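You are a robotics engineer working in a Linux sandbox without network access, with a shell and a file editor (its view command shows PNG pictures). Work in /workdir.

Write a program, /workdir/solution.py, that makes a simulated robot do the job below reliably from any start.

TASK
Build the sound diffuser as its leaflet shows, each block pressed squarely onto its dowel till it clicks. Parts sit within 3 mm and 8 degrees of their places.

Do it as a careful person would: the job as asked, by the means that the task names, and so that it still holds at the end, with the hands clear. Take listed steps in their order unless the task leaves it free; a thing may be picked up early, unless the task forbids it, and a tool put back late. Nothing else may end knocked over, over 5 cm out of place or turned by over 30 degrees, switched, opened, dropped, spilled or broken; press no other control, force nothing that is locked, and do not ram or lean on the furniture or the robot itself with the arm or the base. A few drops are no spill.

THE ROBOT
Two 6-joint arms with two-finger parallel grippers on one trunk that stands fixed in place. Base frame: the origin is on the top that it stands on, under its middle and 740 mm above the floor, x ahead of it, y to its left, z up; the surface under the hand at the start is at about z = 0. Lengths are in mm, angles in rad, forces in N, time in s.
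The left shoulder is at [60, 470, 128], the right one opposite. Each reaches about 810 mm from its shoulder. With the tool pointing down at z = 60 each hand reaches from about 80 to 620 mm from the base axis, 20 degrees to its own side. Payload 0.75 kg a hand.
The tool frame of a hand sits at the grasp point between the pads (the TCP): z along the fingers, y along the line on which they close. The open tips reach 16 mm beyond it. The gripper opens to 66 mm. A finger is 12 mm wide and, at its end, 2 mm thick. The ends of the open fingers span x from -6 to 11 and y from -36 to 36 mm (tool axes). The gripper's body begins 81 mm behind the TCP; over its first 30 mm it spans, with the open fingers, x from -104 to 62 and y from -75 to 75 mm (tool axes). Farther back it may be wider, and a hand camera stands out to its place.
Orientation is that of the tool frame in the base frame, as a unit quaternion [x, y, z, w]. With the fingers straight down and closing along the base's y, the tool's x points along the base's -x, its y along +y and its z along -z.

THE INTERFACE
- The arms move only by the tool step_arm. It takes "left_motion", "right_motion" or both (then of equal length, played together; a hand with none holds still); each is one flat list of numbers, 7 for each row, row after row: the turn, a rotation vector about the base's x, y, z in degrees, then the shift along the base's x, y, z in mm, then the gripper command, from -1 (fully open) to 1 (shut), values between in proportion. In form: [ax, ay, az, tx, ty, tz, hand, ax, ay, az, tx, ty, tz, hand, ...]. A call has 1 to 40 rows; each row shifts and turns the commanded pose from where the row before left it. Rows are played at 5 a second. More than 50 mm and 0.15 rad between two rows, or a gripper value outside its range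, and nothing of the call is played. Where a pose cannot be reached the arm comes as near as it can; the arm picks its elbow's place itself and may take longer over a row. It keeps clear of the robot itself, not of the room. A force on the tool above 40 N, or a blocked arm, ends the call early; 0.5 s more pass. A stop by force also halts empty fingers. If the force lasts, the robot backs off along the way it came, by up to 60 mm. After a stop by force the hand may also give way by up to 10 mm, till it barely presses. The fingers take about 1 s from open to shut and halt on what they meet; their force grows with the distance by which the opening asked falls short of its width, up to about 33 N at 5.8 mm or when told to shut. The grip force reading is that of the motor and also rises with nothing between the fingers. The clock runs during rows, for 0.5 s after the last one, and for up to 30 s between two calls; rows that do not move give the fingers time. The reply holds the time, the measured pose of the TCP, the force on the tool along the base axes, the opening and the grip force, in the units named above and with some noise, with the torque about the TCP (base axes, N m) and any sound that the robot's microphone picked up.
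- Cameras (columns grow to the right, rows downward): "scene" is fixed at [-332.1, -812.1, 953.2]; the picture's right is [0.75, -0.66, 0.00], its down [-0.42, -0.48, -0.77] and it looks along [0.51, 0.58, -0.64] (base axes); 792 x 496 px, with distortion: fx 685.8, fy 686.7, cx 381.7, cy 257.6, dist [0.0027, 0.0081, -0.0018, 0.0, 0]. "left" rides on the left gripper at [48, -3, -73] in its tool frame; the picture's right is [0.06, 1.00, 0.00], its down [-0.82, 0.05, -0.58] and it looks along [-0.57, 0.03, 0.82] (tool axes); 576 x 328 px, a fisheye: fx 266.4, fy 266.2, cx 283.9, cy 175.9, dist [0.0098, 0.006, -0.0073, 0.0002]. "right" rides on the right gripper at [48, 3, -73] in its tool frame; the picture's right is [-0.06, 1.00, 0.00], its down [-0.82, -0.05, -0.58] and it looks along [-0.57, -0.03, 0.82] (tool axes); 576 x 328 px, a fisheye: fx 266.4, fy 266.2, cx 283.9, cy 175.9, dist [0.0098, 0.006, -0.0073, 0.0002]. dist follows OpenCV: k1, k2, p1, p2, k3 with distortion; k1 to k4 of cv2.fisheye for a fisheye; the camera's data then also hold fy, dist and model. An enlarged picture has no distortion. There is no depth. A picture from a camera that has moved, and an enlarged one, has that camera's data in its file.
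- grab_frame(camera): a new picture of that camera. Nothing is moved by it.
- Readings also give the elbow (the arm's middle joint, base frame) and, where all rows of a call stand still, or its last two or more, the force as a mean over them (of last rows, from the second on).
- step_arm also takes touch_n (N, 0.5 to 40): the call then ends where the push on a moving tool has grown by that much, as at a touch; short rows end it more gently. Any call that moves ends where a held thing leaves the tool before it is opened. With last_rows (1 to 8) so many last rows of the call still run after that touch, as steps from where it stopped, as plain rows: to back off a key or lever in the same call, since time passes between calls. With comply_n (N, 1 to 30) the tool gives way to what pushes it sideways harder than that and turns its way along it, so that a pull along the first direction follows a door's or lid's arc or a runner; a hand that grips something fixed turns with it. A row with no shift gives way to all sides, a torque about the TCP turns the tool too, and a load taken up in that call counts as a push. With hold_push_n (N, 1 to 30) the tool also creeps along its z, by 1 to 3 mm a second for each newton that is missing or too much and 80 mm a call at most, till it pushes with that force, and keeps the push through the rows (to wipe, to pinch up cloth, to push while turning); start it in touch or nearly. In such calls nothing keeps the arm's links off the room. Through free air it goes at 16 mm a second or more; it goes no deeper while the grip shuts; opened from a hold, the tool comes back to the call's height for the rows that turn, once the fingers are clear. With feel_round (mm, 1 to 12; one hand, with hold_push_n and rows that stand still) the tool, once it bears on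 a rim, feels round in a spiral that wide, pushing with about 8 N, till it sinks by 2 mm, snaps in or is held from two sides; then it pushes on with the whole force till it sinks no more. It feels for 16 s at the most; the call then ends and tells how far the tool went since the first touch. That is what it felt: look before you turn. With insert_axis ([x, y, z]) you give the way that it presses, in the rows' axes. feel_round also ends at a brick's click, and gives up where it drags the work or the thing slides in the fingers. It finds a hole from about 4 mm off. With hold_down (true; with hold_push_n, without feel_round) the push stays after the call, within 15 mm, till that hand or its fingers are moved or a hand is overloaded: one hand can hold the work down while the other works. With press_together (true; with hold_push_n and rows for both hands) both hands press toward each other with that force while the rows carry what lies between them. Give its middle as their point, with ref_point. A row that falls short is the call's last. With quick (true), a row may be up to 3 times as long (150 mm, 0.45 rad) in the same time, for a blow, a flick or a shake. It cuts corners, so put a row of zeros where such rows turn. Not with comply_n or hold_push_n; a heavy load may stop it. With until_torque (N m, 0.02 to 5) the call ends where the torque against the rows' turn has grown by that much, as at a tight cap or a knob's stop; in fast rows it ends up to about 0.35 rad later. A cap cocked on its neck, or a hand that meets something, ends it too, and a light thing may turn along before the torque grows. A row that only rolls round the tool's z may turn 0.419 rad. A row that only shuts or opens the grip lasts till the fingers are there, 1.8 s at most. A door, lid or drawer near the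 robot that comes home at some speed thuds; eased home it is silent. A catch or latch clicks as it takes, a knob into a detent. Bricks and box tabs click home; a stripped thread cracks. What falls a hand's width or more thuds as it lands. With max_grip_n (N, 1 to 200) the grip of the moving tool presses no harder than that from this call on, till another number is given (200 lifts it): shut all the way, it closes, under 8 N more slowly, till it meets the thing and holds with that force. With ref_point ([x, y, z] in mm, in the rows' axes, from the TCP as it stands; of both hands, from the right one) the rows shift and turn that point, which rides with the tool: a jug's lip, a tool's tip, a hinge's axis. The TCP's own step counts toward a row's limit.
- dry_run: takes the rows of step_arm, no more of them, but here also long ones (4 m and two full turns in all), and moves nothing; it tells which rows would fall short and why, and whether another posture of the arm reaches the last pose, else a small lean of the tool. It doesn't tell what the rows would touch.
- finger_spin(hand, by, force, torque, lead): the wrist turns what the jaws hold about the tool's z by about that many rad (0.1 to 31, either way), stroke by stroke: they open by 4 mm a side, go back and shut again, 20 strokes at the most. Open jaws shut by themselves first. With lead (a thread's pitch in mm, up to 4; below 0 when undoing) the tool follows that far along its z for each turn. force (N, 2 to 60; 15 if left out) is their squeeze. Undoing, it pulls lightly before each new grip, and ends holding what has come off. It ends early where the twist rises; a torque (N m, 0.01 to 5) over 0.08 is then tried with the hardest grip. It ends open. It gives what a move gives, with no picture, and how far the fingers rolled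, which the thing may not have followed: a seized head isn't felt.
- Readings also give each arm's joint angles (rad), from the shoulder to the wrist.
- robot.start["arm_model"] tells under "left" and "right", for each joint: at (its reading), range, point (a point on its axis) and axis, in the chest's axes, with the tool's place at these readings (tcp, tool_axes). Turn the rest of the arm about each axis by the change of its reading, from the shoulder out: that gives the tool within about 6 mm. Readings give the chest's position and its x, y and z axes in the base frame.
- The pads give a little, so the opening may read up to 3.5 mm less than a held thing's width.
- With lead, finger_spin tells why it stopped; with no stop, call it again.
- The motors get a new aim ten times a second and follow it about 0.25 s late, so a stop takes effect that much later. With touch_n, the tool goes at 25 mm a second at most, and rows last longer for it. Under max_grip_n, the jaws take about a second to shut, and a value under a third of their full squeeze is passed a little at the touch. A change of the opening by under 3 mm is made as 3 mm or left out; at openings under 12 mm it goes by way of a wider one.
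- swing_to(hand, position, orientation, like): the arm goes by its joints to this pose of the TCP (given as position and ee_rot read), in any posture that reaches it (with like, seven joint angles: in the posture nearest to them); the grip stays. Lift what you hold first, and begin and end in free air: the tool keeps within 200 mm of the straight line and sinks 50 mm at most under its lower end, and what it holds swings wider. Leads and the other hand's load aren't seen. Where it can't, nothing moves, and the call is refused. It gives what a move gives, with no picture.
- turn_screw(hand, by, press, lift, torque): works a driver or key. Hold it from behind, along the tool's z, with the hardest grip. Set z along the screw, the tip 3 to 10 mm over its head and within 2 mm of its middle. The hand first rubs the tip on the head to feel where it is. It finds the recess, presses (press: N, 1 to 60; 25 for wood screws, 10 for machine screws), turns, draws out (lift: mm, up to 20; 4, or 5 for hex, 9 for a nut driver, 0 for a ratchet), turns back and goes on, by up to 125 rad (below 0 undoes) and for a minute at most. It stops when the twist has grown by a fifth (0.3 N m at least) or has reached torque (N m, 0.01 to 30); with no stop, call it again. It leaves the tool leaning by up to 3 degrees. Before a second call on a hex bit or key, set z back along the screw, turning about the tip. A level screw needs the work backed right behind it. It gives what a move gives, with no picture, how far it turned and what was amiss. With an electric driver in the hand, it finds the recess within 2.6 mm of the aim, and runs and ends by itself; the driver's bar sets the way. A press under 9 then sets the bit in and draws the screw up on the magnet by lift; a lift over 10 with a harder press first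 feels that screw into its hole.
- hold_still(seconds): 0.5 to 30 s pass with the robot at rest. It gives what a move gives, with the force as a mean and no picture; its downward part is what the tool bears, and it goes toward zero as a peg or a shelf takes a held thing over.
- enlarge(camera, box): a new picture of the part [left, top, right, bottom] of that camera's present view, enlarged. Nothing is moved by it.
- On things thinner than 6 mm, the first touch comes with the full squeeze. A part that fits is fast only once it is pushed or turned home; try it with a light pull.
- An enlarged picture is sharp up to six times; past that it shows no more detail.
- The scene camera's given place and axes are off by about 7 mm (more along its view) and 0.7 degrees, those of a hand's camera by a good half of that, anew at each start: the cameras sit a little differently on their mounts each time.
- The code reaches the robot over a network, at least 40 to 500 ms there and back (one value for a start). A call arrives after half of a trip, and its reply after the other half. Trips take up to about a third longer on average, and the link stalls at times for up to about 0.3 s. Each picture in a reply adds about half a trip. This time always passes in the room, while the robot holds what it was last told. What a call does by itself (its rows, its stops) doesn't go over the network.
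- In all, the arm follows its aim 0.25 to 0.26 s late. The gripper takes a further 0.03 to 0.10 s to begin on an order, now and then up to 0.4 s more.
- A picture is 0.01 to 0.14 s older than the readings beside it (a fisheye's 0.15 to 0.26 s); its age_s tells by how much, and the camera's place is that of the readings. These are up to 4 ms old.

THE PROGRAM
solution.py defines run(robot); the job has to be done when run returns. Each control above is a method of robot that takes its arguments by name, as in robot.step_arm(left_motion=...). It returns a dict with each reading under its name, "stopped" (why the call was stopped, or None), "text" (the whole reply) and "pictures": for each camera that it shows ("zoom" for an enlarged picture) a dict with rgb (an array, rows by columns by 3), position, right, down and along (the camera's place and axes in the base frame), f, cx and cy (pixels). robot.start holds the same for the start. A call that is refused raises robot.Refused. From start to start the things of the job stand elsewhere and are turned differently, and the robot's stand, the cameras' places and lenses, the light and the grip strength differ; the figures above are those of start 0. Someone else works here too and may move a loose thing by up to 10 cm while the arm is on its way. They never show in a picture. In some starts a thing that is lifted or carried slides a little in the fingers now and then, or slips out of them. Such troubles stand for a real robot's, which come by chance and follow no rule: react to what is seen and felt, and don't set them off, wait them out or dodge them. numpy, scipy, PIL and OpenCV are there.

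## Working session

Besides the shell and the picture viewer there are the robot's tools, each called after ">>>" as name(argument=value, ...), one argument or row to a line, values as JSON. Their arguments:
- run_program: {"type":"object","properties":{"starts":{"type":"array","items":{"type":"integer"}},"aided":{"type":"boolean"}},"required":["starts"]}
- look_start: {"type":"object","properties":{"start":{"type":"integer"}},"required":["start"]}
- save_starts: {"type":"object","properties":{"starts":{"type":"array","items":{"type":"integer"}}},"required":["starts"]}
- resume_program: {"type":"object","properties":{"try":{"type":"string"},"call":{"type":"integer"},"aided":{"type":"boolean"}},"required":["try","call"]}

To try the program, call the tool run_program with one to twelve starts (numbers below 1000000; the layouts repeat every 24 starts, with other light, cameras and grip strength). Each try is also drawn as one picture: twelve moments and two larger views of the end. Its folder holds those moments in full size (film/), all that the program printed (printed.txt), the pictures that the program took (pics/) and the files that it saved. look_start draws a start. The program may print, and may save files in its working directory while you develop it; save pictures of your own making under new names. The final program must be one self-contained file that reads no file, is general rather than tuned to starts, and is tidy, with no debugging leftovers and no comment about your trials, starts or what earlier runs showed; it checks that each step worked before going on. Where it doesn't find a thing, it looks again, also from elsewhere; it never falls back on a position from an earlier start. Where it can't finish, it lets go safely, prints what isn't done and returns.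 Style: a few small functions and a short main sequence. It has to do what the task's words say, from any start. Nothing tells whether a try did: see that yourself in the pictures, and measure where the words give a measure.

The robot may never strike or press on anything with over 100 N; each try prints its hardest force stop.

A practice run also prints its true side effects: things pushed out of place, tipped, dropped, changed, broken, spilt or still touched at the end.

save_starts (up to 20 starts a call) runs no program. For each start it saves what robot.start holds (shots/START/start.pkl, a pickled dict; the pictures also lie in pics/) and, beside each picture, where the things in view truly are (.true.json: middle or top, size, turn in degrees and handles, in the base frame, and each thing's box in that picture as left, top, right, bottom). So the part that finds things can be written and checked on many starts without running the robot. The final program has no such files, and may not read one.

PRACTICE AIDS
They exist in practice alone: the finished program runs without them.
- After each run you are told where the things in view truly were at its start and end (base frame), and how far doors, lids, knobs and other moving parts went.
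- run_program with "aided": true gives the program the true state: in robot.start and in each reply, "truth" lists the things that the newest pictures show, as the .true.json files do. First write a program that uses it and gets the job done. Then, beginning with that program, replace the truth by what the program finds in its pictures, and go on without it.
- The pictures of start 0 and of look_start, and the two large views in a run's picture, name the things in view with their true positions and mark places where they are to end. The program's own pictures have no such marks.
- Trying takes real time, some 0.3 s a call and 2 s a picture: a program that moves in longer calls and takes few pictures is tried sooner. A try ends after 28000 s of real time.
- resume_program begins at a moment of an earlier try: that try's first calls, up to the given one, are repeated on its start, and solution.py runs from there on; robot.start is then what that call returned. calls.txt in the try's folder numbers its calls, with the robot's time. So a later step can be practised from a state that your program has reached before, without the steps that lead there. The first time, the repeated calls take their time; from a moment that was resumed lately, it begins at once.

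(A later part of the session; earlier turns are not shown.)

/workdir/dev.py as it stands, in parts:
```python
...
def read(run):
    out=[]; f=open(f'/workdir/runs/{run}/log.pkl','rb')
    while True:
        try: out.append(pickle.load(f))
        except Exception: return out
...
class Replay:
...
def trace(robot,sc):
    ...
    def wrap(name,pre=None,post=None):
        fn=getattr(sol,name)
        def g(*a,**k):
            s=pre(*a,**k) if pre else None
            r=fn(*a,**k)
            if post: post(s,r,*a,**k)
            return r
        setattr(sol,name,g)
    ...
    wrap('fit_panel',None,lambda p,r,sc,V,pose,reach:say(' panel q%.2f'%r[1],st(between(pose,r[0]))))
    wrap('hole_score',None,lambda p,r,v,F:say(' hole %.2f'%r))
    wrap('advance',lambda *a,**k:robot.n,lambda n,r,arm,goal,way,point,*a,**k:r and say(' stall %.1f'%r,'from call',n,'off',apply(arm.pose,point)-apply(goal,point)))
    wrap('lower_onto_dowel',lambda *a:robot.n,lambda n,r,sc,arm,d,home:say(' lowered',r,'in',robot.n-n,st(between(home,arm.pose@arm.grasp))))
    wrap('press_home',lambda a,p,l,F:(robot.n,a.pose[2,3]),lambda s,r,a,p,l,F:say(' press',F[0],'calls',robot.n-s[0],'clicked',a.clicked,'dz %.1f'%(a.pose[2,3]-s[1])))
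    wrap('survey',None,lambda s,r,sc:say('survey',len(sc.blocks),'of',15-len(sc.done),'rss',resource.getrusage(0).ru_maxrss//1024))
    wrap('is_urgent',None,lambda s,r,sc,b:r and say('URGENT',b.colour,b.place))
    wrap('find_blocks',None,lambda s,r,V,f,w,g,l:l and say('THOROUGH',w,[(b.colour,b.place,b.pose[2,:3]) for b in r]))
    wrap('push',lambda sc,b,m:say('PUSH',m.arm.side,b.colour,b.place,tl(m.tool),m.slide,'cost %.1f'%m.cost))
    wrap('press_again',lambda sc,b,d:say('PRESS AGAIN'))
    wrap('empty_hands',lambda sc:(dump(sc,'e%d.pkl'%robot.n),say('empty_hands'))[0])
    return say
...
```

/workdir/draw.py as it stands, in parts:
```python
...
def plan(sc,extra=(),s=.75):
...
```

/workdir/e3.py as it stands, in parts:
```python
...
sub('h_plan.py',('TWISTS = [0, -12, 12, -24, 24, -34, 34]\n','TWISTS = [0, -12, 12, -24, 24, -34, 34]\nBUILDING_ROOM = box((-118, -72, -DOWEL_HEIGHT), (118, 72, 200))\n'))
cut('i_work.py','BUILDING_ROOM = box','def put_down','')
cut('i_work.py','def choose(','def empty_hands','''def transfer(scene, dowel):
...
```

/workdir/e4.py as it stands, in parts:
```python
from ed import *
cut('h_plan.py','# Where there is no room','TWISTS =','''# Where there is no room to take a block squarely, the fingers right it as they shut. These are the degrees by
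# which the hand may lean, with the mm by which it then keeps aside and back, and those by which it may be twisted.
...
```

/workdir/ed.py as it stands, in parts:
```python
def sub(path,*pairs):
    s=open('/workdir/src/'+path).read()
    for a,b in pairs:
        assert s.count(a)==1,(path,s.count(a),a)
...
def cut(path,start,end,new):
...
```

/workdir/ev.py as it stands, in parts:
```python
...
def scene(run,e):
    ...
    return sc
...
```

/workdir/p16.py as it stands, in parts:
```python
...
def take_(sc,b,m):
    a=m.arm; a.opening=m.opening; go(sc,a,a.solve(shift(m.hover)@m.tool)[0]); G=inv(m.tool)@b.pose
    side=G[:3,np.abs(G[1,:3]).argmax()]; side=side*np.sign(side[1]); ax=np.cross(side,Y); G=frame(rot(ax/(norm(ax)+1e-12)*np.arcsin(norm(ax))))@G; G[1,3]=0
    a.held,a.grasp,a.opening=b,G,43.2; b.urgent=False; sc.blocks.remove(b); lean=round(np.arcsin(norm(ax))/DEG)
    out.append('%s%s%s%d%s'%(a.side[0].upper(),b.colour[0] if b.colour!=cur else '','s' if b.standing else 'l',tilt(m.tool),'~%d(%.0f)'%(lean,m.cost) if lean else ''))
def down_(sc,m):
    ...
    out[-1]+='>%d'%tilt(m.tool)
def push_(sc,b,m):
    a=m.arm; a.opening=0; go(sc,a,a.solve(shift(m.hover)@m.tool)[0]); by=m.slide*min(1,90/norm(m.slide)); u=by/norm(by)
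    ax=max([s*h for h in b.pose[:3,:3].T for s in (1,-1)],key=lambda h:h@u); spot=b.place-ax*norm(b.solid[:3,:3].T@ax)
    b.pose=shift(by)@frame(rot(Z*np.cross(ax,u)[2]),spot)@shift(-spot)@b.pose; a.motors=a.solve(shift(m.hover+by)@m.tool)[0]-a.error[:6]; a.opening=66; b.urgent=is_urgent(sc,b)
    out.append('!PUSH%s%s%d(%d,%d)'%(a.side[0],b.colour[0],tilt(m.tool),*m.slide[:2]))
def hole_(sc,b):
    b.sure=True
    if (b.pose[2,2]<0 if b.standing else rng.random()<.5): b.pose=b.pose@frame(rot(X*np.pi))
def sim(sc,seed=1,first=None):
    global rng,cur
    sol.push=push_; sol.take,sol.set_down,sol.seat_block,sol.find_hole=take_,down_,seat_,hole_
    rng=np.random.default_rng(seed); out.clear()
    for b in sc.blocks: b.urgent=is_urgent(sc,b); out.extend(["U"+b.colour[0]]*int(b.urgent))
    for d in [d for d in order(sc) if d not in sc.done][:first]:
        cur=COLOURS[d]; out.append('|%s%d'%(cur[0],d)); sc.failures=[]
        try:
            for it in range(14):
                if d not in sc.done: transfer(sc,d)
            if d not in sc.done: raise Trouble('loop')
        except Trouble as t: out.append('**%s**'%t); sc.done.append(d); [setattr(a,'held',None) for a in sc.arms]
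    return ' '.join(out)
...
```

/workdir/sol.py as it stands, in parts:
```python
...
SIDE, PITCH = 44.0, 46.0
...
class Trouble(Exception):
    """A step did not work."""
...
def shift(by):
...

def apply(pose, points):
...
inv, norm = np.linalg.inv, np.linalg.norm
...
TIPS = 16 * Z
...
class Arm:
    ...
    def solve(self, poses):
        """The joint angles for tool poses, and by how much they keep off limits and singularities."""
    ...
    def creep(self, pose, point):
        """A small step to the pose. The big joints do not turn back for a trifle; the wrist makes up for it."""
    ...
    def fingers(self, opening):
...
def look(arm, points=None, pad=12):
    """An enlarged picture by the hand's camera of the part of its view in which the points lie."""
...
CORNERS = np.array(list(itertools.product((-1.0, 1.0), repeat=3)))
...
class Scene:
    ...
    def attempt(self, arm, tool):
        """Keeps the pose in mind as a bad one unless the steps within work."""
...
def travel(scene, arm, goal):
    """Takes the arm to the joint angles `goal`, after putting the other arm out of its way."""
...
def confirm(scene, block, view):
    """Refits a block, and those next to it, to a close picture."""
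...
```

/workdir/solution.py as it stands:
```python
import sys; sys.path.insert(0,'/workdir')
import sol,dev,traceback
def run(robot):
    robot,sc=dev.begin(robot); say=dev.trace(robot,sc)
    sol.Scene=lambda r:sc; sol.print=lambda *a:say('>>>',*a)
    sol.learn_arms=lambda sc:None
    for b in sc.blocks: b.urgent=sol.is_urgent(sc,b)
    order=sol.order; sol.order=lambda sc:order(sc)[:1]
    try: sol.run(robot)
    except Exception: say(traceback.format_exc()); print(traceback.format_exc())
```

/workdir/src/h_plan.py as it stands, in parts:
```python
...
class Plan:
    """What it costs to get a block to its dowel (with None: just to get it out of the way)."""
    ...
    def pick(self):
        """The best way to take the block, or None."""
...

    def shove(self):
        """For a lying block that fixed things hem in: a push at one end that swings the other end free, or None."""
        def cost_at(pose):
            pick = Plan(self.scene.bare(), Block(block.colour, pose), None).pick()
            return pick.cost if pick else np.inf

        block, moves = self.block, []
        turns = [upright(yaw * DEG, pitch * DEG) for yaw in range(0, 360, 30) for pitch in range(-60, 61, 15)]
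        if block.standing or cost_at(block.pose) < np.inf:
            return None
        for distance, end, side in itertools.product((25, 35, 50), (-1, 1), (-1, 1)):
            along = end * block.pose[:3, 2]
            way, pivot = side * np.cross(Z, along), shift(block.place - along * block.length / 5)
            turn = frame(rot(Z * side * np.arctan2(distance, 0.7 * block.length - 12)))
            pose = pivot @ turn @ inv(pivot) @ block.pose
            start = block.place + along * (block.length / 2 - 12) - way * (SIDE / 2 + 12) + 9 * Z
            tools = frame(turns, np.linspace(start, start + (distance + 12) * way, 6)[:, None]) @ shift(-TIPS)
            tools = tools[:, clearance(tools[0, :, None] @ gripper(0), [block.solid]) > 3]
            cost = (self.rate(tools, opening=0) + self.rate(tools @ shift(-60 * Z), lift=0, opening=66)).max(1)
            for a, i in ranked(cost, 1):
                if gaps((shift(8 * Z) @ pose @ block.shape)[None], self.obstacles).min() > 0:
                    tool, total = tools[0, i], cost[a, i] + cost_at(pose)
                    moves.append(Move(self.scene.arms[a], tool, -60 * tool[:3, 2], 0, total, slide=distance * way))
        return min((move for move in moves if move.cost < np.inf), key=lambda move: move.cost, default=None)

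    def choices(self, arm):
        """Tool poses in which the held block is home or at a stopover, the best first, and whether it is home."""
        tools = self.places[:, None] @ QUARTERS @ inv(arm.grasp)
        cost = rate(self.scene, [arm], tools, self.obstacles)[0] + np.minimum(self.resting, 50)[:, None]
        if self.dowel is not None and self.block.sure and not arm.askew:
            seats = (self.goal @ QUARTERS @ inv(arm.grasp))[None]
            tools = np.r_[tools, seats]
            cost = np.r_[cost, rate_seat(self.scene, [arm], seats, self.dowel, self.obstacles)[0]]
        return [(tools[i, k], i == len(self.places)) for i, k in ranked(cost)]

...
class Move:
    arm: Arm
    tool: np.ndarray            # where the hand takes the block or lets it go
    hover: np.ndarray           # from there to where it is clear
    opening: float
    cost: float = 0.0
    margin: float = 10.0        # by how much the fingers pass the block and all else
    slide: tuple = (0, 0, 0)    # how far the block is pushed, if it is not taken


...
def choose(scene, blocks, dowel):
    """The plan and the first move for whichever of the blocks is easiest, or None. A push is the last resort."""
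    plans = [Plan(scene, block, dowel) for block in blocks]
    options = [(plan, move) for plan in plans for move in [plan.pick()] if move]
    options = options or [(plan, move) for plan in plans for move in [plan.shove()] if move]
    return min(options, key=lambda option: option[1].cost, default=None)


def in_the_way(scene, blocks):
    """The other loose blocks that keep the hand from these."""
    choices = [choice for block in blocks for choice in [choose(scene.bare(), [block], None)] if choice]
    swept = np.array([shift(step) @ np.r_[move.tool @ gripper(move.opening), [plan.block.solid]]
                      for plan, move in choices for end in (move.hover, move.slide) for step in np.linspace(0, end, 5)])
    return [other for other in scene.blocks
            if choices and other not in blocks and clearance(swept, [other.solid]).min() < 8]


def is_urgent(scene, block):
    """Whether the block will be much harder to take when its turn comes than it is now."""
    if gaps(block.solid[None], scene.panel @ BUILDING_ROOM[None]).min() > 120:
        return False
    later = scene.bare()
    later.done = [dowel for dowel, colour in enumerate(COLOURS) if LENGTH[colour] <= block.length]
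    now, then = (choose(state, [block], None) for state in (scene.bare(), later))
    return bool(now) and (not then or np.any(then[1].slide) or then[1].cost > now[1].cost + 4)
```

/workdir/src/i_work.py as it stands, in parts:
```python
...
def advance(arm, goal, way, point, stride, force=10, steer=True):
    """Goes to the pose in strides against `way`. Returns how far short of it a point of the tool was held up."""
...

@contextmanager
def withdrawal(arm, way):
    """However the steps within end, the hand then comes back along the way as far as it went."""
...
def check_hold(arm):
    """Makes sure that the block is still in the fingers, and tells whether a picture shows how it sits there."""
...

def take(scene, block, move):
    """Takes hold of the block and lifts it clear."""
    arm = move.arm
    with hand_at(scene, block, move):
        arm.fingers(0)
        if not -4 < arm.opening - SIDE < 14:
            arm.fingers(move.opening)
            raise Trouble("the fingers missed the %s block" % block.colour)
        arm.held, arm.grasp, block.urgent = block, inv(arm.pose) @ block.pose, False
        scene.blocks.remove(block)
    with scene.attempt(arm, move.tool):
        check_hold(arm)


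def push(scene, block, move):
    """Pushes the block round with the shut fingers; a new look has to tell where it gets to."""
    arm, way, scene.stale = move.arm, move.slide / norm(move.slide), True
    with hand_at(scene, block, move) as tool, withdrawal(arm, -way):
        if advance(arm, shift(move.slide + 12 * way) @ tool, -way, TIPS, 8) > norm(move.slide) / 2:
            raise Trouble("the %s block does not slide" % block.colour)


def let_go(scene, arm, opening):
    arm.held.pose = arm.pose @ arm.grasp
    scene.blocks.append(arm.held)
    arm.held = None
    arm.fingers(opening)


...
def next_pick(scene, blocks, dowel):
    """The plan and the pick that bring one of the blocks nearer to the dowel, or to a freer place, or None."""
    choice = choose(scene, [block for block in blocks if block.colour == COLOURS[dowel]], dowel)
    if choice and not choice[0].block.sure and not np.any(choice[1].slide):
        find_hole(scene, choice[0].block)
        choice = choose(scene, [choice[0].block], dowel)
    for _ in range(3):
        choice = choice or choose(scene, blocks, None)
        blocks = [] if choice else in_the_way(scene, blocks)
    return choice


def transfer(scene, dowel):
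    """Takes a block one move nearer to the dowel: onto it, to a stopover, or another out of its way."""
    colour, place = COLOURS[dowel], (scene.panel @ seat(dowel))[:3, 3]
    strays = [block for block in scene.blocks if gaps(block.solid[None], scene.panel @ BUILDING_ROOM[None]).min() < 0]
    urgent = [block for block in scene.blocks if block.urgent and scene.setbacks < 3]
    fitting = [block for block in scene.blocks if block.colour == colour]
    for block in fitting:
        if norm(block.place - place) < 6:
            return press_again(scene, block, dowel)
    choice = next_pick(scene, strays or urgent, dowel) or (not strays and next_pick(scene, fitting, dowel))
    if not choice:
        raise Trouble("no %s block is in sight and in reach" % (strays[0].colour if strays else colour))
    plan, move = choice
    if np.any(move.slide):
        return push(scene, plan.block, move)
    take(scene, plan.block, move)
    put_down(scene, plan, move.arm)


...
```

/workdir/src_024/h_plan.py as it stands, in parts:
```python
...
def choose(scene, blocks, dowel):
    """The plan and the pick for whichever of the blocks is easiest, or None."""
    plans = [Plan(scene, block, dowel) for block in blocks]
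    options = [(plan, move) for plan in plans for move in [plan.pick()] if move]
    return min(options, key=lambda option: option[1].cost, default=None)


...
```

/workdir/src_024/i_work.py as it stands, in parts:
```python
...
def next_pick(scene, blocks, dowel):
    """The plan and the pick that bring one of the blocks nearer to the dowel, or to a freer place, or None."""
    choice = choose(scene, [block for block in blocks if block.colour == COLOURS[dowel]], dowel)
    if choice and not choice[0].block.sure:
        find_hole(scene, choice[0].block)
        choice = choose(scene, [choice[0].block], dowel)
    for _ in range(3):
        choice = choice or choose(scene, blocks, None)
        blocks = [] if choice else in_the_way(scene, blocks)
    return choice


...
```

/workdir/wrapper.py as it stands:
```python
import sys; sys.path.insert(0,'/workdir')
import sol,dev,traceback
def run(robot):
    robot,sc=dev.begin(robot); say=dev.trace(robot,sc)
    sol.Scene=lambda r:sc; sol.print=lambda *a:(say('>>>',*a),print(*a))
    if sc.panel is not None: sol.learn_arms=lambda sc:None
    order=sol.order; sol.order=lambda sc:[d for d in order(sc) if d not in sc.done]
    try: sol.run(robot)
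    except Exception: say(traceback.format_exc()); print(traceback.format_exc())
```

View /workdir/runs/030_start41/film.png

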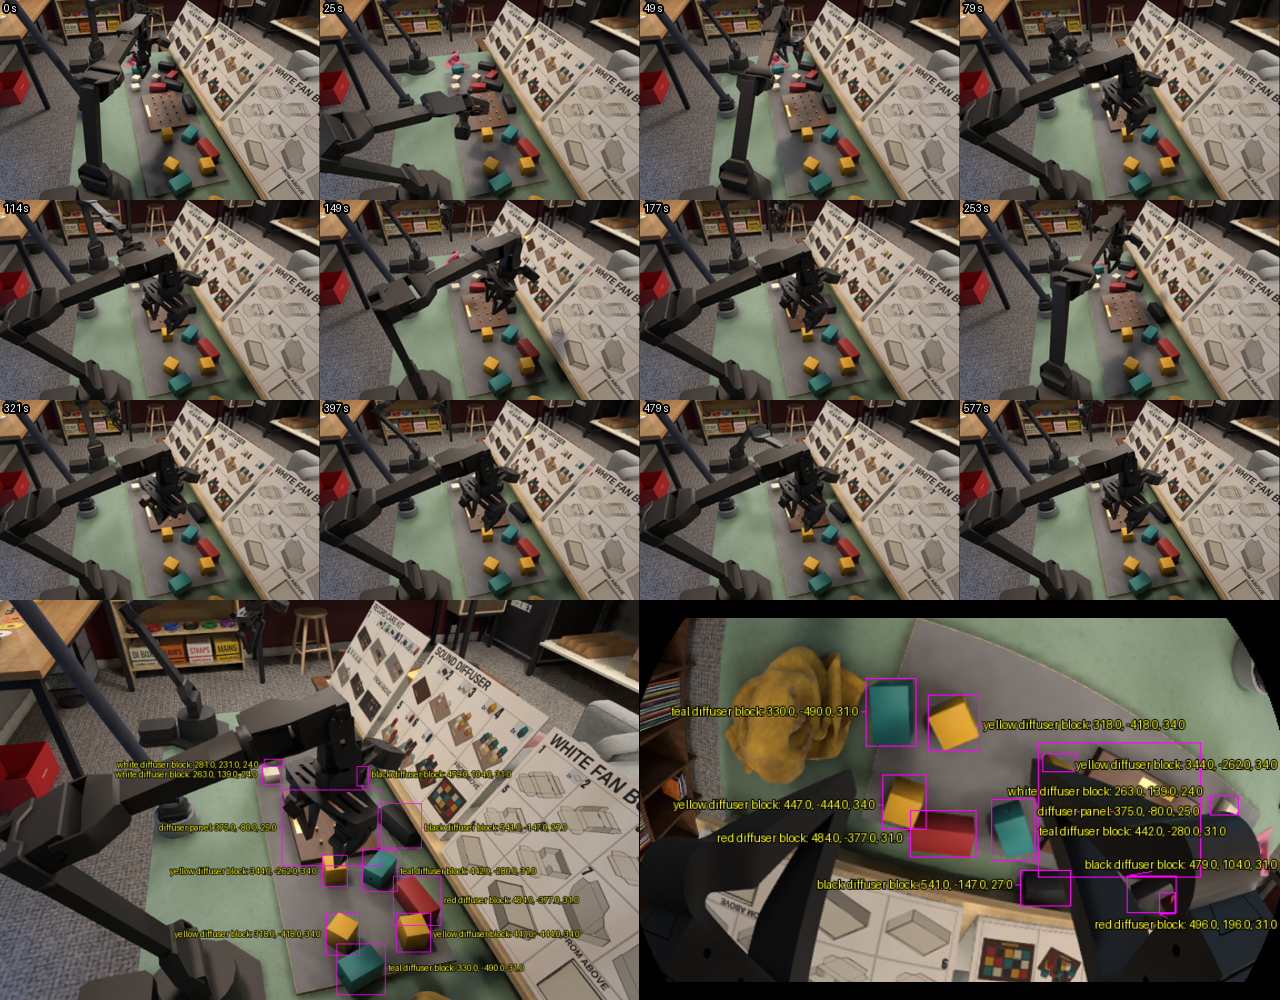

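```bash
cd /workdir; cat st.py; python3 st.py 030_start41 206 236; python3 st.py 030_start41 283 294
```

```text
"""st.py run first last: per-call tool pose in the panel frame"""
import sys,glob; sys.path.insert(0,'/workdir')
from sol import *; import dev,pickle
np.set_printoptions(suppress=True,linewidth=250,precision=1)
run,a,b=sys.argv[1],int(sys.argv[2]),int(sys.argv[3]); R=dev.Replay(run); sc=Scene(R)
ns=sorted(int(f.split('/s')[-1][:-4]) for f in glob.glob(f'runs/{run}/s[0-9]*.pkl')); dev.restore(sc,f'runs/{run}/s{max([n for n in ns if n<=a] or ns[:1])}.pkl')
for i in range(a,min(b+1,len(R.L))):
    n,k,r=R.L[i]
    if n!='step_arm':
        T=[t for t in r.get('truth',[]) if t['centre'][2]>0 and ('panel' in t['name'] or norm(np.array(t['centre'][:2])-sc.panel[:2,3])<130)] if len(sys.argv)>4 else ''
        print(i,n,[(t['name'][:3],t['centre'],t['yaw'],t['tilt']) for t in T]); continue
    arm=sc.arms['left_motion' in k]; arm.read(r); m=np.reshape(k[arm.side+'_motion'],(-1,7)); T=arm.pose
    print(i,arm.side[0],len(m),'cmd',m[:,3:6].sum(0),'tcp',T[:3,3],'tilt',np.arcsin(T[2,:2])/DEG,'gap',arm.opening,'F',np.round(r[arm.side+'_ft_force']).astype(int),r.get('heard',''),(r['stopped'] or '')[:90])
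206 enlarge []
207 l 2 cmd [-3.7  2.5 -3.6] tcp [382.9  10.8  63.1] tilt [-0.1 -0.6] gap 43.2 F [ 12 -16   0]  
208 l 2 cmd [-1.4 -0.5 -0.3] tcp [381.2  10.5  63.6] tilt [-0.3 -0.8] gap 43.2 F [ 11 -15  -1]  
209 l 2 cmd [ -0.3   0.6 -14.8] tcp [381.5  10.5  60.2] tilt [-0.5 -0.9] gap 43.2 F [  8 -10   4]  
210 l 2 cmd [-0.5 -0.5 -2.2] tcp [381.5  10.4  60.2] tilt [-0.5 -0.9] gap 43.2 F [-4  6  0]  
211 l 2 cmd [-0.  -0.2 -2.2] tcp [381.5  10.3  60.2] tilt [-0.5 -0.9] gap 43.2 F [0 2 3]  
212 l 2 cmd [-0.1 -0.1 -2.1] tcp [381.7   9.9  60. ] tilt [-0.5 -1.1] gap 43.2 F [ 4 -6  7]  
213 l 2 cmd [ 0.1 -0.2  0.1] tcp [381.8   9.9  59.9] tilt [-0.3 -0.7] gap 43.2 F [-7 14  1]  
214 l 2 cmd [0.  0.  6.2] tcp [380.5  10.4  61.4] tilt [ 0.1 -0.3] gap 43.2 F [-8 15 -1]  
215 l 2 cmd [ 0.4 -0.6 20.8] tcp [378.2  10.8  65.3] tilt [ 0.4 -0.1] gap 43.2 F [ 1  0 -5]  
216 l 2 cmd [10.   3.2 -2.2] tcp [383.2   8.4  67. ] tilt [-0.5 -1.1] gap 43.2 F [ 4 -8 -1]  
217 l 2 cmd [-0.1  2.7 -0.1] tcp [383.8  10.1  67. ] tilt [-0.4 -0.9] gap 43.2 F [ 10 -16   0]  
218 l 2 cmd [ -0.1   0.1 -14.8] tcp [384.   10.8  63.3] tilt [-0.4 -0.9] gap 43.2 F [ 4 -6  2]  
219 l 2 cmd [-0.6 -0.8 -3. ] tcp [382.6  11.   61. ] tilt [ 0.1 -0.7] gap 43.2 F [-11  14   0]  
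220 l 2 cmd [ 1.6 -0.5 -2.9] tcp [383.9  10.3  61.2] tilt [-0.3 -0.9] gap 43.2 F [-7  7  4]  
221 l 2 cmd [-0.1  0.  -3.2] tcp [383.9  10.3  61.2] tilt [-0.2 -0.9] gap 43.2 F [-6  8  6]  
222 l 2 cmd [-0.1 -0.  -3.2] tcp [383.4   9.6  60.7] tilt [-0.2 -1. ] gap 43.2 F [-9 11  8]  
223 l 2 cmd [0.  0.  6.9] tcp [383.5   9.5  60.7] tilt [-0.1 -0.9] gap 43.2 F [-11  15   1]  
224 l 2 cmd [ 0.7 -1.  23. ] tcp [384.6   9.9  69.6] tilt [-0.2 -0.5] gap 43.2 F [-3  3 -4]  
225 l 2 cmd [-10.4  -2.8  -5. ] tcp [381.3   9.5  63.8] tilt [-0.5 -0.9] gap 43.2 F [ 12 -16  -1]  
226 l 2 cmd [-2.   0.8 -0.4] tcp [378.9  10.4  64.5] tilt [-0.5 -0.9] gap 43.2 F [ 11 -15  -1]  
227 l 2 cmd [  1.1  -0.4 -12.6] tcp [378.7  10.2  64.2] tilt [-0.4 -0.9] gap 43.2 F [-4  7 -1]  
228 l 2 cmd [ 0.6 -0.1 -3. ] tcp [379.2   9.5  62.3] tilt [-0.4 -1. ] gap 43.2 F [-6  9  1]  
229 l 2 cmd [-0.8  2.  -5.1] tcp [379.3   9.4  62.3] tilt [-0.7 -0.9] gap 43.2 F [-6  8  3]  
230 l 2 cmd [-0.2  0.7 -3. ] tcp [379.3   9.3  62.3] tilt [-0.8 -0.8] gap 43.2 F [-4  6  6]  
231 l 2 cmd [0.  0.  5.3] tcp [378.1  11.2  62.4] tilt [-0.4 -0.3] gap 43.2 F [-6  9  1]  
232 l 2 cmd [ 0.7 -1.  22.9] tcp [376.7  12.5  67.7] tilt [-0.   0.3] gap 43.2 F [-1  2 -4]  
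233 l 2 cmd [  9.9   2.4 -11.9] tcp [384.9  10.3  69.6] tilt [-0.5 -1.4] gap 43.2 F [-3  4  0]  
234 l 2 cmd [-2.9  3.4  9.2] tcp [381.9  14.8  66.4] tilt [ 0.2 -0.4] gap 43.2 F [  8 -13  -2]  
235 l 2 cmd [-2.4 -6.8 -9.8] tcp [383.7  12.3  68.8] tilt [-0.4 -1. ] gap 43.2 F [-4  8  0]  
236 l 2 cmd [-1.7  0.7 -0.3] tcp [383.1  11.6  67.9] tilt [-0.5 -1.1] gap 43.2 F [ 4 -5  2]  
283 l 2 cmd [-1.5  0.7  6.6] tcp [383.3   9.4  60.5] tilt [-0.7 -1.3] gap 43.2 F [ 10 -16   2]  
284 l 2 cmd [ -2.8   2.6 -14.8] tcp [382.   10.7  59.7] tilt [-0.1 -1.1] gap 43.2 F [-4  6  3]  
285 l 2 cmd [ 0.9 -1.6  0.1] tcp [382.3  10.3  55.1] tilt [ 0.3 -0.8] gap 42.8 F [-9 14  0]  
286 l 2 cmd [-0.3  0.4 -6.1] tcp [382.5  10.3  52.5] tilt [ 0.2 -0.9] gap 42.8 F [0 0 3]  
287 l 2 cmd [ 0.  -0.  -3.3] tcp [382.6  10.3  50.7] tilt [ 0.3 -0.8] gap 42.8 F [ 2 -3  8]  
288 l 2 cmd [ 0. -0. -2.] tcp [382.5  10.4  50.5] tilt [ 0.2 -0.9] gap 42.8 F [ 6 -8  9]  
289 l 2 cmd [ 0. -0. -2.] tcp [382.6  10.4  50.6] tilt [ 0.2 -0.9] gap 42.8 F [ 1 -1 11]  
290 l 2 cmd [ 0. -0. -2.] tcp [382.7  10.3  50.4] tilt [ 0.1 -1. ] gap 42.8 F [ 3 -6 14]  
291 l 2 cmd [0.  0.  5.3] tcp [382.7  10.3  50.5] tilt [ 0.1 -1. ] gap 42.8 F [-3  4  6]  
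292 l 5 cmd [ -4.    6.  -22.2] tcp [382.8  10.4  49.9] tilt [ 0.2 -1. ] gap 42.8 F [-3  4 18]  
293 l 5 cmd [17.7 10.   1.2] tcp [382.5  10.2  48.9] tilt [-0.4 -0.2] gap 42.8 F [-13  10  18] snap 
294 l 5 cmd [-13.8 -16.   20.8] tcp [382.6  10.1  48.8] tilt [-0.2 -0.4] gap 42.8 F [-7  9  3]  
```

```bash
cd /workdir; for d in runs/019_* runs/024_*; do echo -n "$(basename $d): "; grep "lowered" $d/out.txt | awk '{printf "%s%s ", ($3=="False"?"F":""), $5}'; echo; done; cat runs/019_*/out.txt runs/024_*/out.txt | grep ">>>" | sed 's/^[0-9]* //' | sed -E 's/(white|black|red|teal|yellow)/C/' | sort | uniq -c | sort -rn | head -20
```

```text
019_start24: 12 51 14 15 11 33 22 41 13 17 34 23 26 32 35 
019_start35: 43 10 12 18 17 19 24 24 14 13 38 17 37 36 39 
019_start36: 11 11 14 13 39 58 21 26 16 38 27 31 33 30 39 
019_start37: 10 17 13 F82 20 20 22 26 15 21 20 34 24 42 49 23 
019_start39: 27 10 11 16 18 16 22 19 28 17 49 19 33 18 24 38 38 
019_start43: 8 10 21 25 21 19 25 27 15 33 26 18 30 43 41 
019_start44: 12 9 12 16 15 44 23 26 13 31 31 24 46 33 37 
019_start46: 10 16 14 21 16 15 16 25 17 15 38 18 35 30 44 
019_start49: 13 19 7 21 13 16 11 18 19 20 14 33 33 32 28 
019_start54: 8 13 12 16 17 20 28 22 12 38 15 22 34 44 28 
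024_start38: F80 15 35 41 21 17 16 21 28 13 33 25 33 43 31 48 
024_start40: 15 19 17 20 41 17 19 18 26 37 20 21 29 41 47 
024_start41: 10 21 8 23 14 13 16 21 21 29 36 18 31 43 
024_start42: 14 15 9 19 14 16 17 19 29 19 36 23 27 40 49 
024_start47: 27 14 16 15 21 18 22 28 19 34 21 28 40 28 43 
024_start50: 12 17 7 20 17 24 20 19 22 23 30 26 38 42 25 
024_start51: 12 18 10 18 14 13 33 20 29 27 25 26 40 48 35 
024_start55: 32 15 9 15 21 29 16 29 20 29 35 26 35 43 30 
024_start56: 18 14 6 16 14 12 19 28 21 21 21 36 36 25 34 
024_start60: 13 10 17 41 22 17 29 27 15 37 18 26 35 35 40 
     19 >>> 15 of 15 blocks have clicked home.
      8 >>> Setback: no C block is in sight and in reach
      4 >>> Setback: the C block is no longer where it was
      4 >>> Setback: something is in the way under the C block
      2 >>> Setback: the right arm stopped in row 7 (right hand): the held thing left the tool; the commanded pose is now the measuC one
      2 >>> Setback: the right arm stopped in row 5 (right hand): the held thing left the tool; the commanded pose is now the measuC one
      2 >>> Setback: the C block is not down on its dowel
      1 >>> Setback: the right arm stopped in row 6 (right hand): the held thing left the tool; the commanded pose is now the measuC one
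      1 >>> Setback: the left arm stopped in row 5 (left hand): the held thing left the tool; the commanded pose is now the measuC one
      1 >>> Setback: the left arm cannot reach that far
      1 >>> Setback: the fingers missed the C block
      1 >>> Setback: the C block has not clicked
      1 >>> Setback: no C block can be taken
      1 >>> Not done: the C block in row 3, place 4 is not on its dowel.
      1 >>> Giving up: the C block for row 3, place 4 will not go home
      1 >>> 14 of 15 blocks have clicked home.
```

```bash
cd /workdir; rm -rf src_030; cp -r src src_030; cat > /tmp/e.py <<'E'
import sys; sys.path.insert(0,'/workdir')
from ed import *
cut('h_plan.py','    def shove(self):','    def choices(self, arm):','')
sub('h_plan.py',("    slide: tuple = (0, 0, 0)    # how far the block is pushed, if it is not taken\n",""),
('''    """The plan and the first move for whichever of the blocks is easiest, or None. A push is the last resort."""
    plans = [Plan(scene, block, dowel) for block in blocks]
    options = [(plan, move) for plan in plans for move in [plan.pick()] if move]
    options = options or [(plan, move) for plan in plans for move in [plan.shove()] if move]
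''','''    """The plan and the pick for whichever of the blocks is easiest, or None."""
    plans = [Plan(scene, block, dowel) for block in blocks]
    options = [(plan, move) for plan in plans for move in [plan.pick()] if move]
'''),
("for plan, move in choices for end in (move.hover, move.slide) for step in np.linspace(0, end, 5)])","for plan, move in choices for step in np.linspace(0, move.hover, 5)])"),
("(not then or np.any(then[1].slide) or then[1].cost","(not then or then[1].cost"))
cut('i_work.py','@contextmanager\ndef hand_at','def let_go','''def take(scene, block, move):
    """Takes hold of the block, as a close look shows it, and lifts it clear."""
    arm, hold, way = move.arm, inv(block.pose) @ move.tool, move.hover / norm(move.hover)
    if abs(arm.opening - move.opening) > 1.5:
        arm.fingers(move.opening)
    travel(scene, arm, arm.solve(shift(move.hover) @ move.tool)[0])
    confirm(scene, block, look(arm, apply(block.pose, CORNERS * 70)))
    tool = block.pose @ hold
    with scene.attempt(arm, move.tool):
        with withdrawal(arm, way):
            arm.creep(shift(move.hover - 2 * way) @ tool, TIPS)
            if advance(arm, tool, way, TIPS, 10 if move.margin > 5 else 4) > 3:
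                raise Trouble("the fingers met something at the %s block" % block.colour)
            arm.fingers(0)
            if not -4 < arm.opening - SIDE < 14:
                arm.fingers(move.opening)
                raise Trouble("the fingers missed the %s block" % block.colour)
            arm.held, arm.grasp, block.urgent = block, inv(arm.pose) @ block.pose, False
            scene.blocks.remove(block)
        check_hold(arm)


''')
sub('i_work.py',(" and not choice[0].block.sure and not np.any(choice[1].slide):"," and not choice[0].block.sure:"),
('''    if np.any(move.slide):
        return push(scene, plan.block, move)
''',''))
E
python3 /tmp/e.py; ./build.sh; python3 - <<'E'
s=open('/workdir/dev.py').read()
a=s.index("    wrap('push'"); b=s.index("\n",a)
open('/workdir/dev.py','w').write(s[:a]+s[b+1:])
s=open('/workdir/p16.py').read()
a=s.index("def push_"); b=s.index("def hole_")
s=(s[:a]+s[b:]).replace("sol.push=push_; ","").replace("'~%d(%.0f)'%(lean,m.cost) if lean else ''","'~%d(%.0f,%.1f)'%(lean,m.cost,m.margin) if lean or m.margin<4 else ''")
open('/workdir/p16.py','w').write(s)
E
time ./ps.sh
```

```text
019_start36 0 49s 30  Rl15~12(3,4.7)>-75 Ll-30~12(6,3.9)>-30 Rl1~18(11,2.1)>0 Ll0~12(9,1.7)>0
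019_start24 0 42s 29  Rl0~12(5,4.5)>0 Ll0~12(5,8.4)>0
019_start49 0 43s 28  Ll15~18(5,4.8)>-75 Rl15~18(7,4.9)>15 Rl30~18(9,2.3)>30
017_start26 0 28s 23 
017_start27 0 33s 26  Ll15~15(9,2.5)>16 Rl-30~12(4,4.5)>60
017_start28 0 29s 24  Rs15~12(3,4.9)>15 Ll15~12(5,4.3)>15
017_start29 0 25s 24  Rl15~0(4,3.6)>-75
019_start54 0 29s 27  Ut Rtl0~18(4,4.3)>0
017_start31 0 28s 25 
017_start32 0 31s 29  Rl15~0(5,3.4)>15
017_start33 0 26s 25  Rl-30~12(7,3.9)>-30
017_start34 0 19s 24  Ll15~12(5,4.8)>15
019_start35 0 32s 26  Ls-30~12(4,4.1)>-30 Rl-45~12(3,7.4)>45
019_start37 0 33s 28  Rl-30~12(6,4.6)>-30 Ll-30~12(6,2.9)>60
015_start14 0 37s 30 
019_start39 0 38s 28  Ll16~12(5,7.7)>15 Rl0~12(5,3.9)>0
019_start43 0 26s 21  Rl15~12(5,5.3)>-75
019_start44 0 41s 26  Ll-60~0(6,2.0)>30 Rl0~12(5,7.4)>0 Ll-30~12(3,6.8)>60
017_start45 0 32s 29  Ls-15~0(4,2.4)>-15 Ls-15~12(5,3.5)>-15 Rl15~12(5,7.7)>15
019_start46 0 28s 25  Ll0~12(5,4.4)>0 Rl-45~12(4,7.4)>45
016_start16 0 19s 21  Rs0~12(2,6.8)>0 Ll-15~12(5,7.3)>-15
real	6m5.291s
user	11m3.190s
sys	0m2.883s
```

```bash
cd /workdir; cp wrapper.py solution.py; cp sol.py sol031.py; rm -rf src_031; cp -r src src_031; df -h /workdir | tail -1
```

```text
/dev/vda        252G  8.2G   73G  11% /
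```

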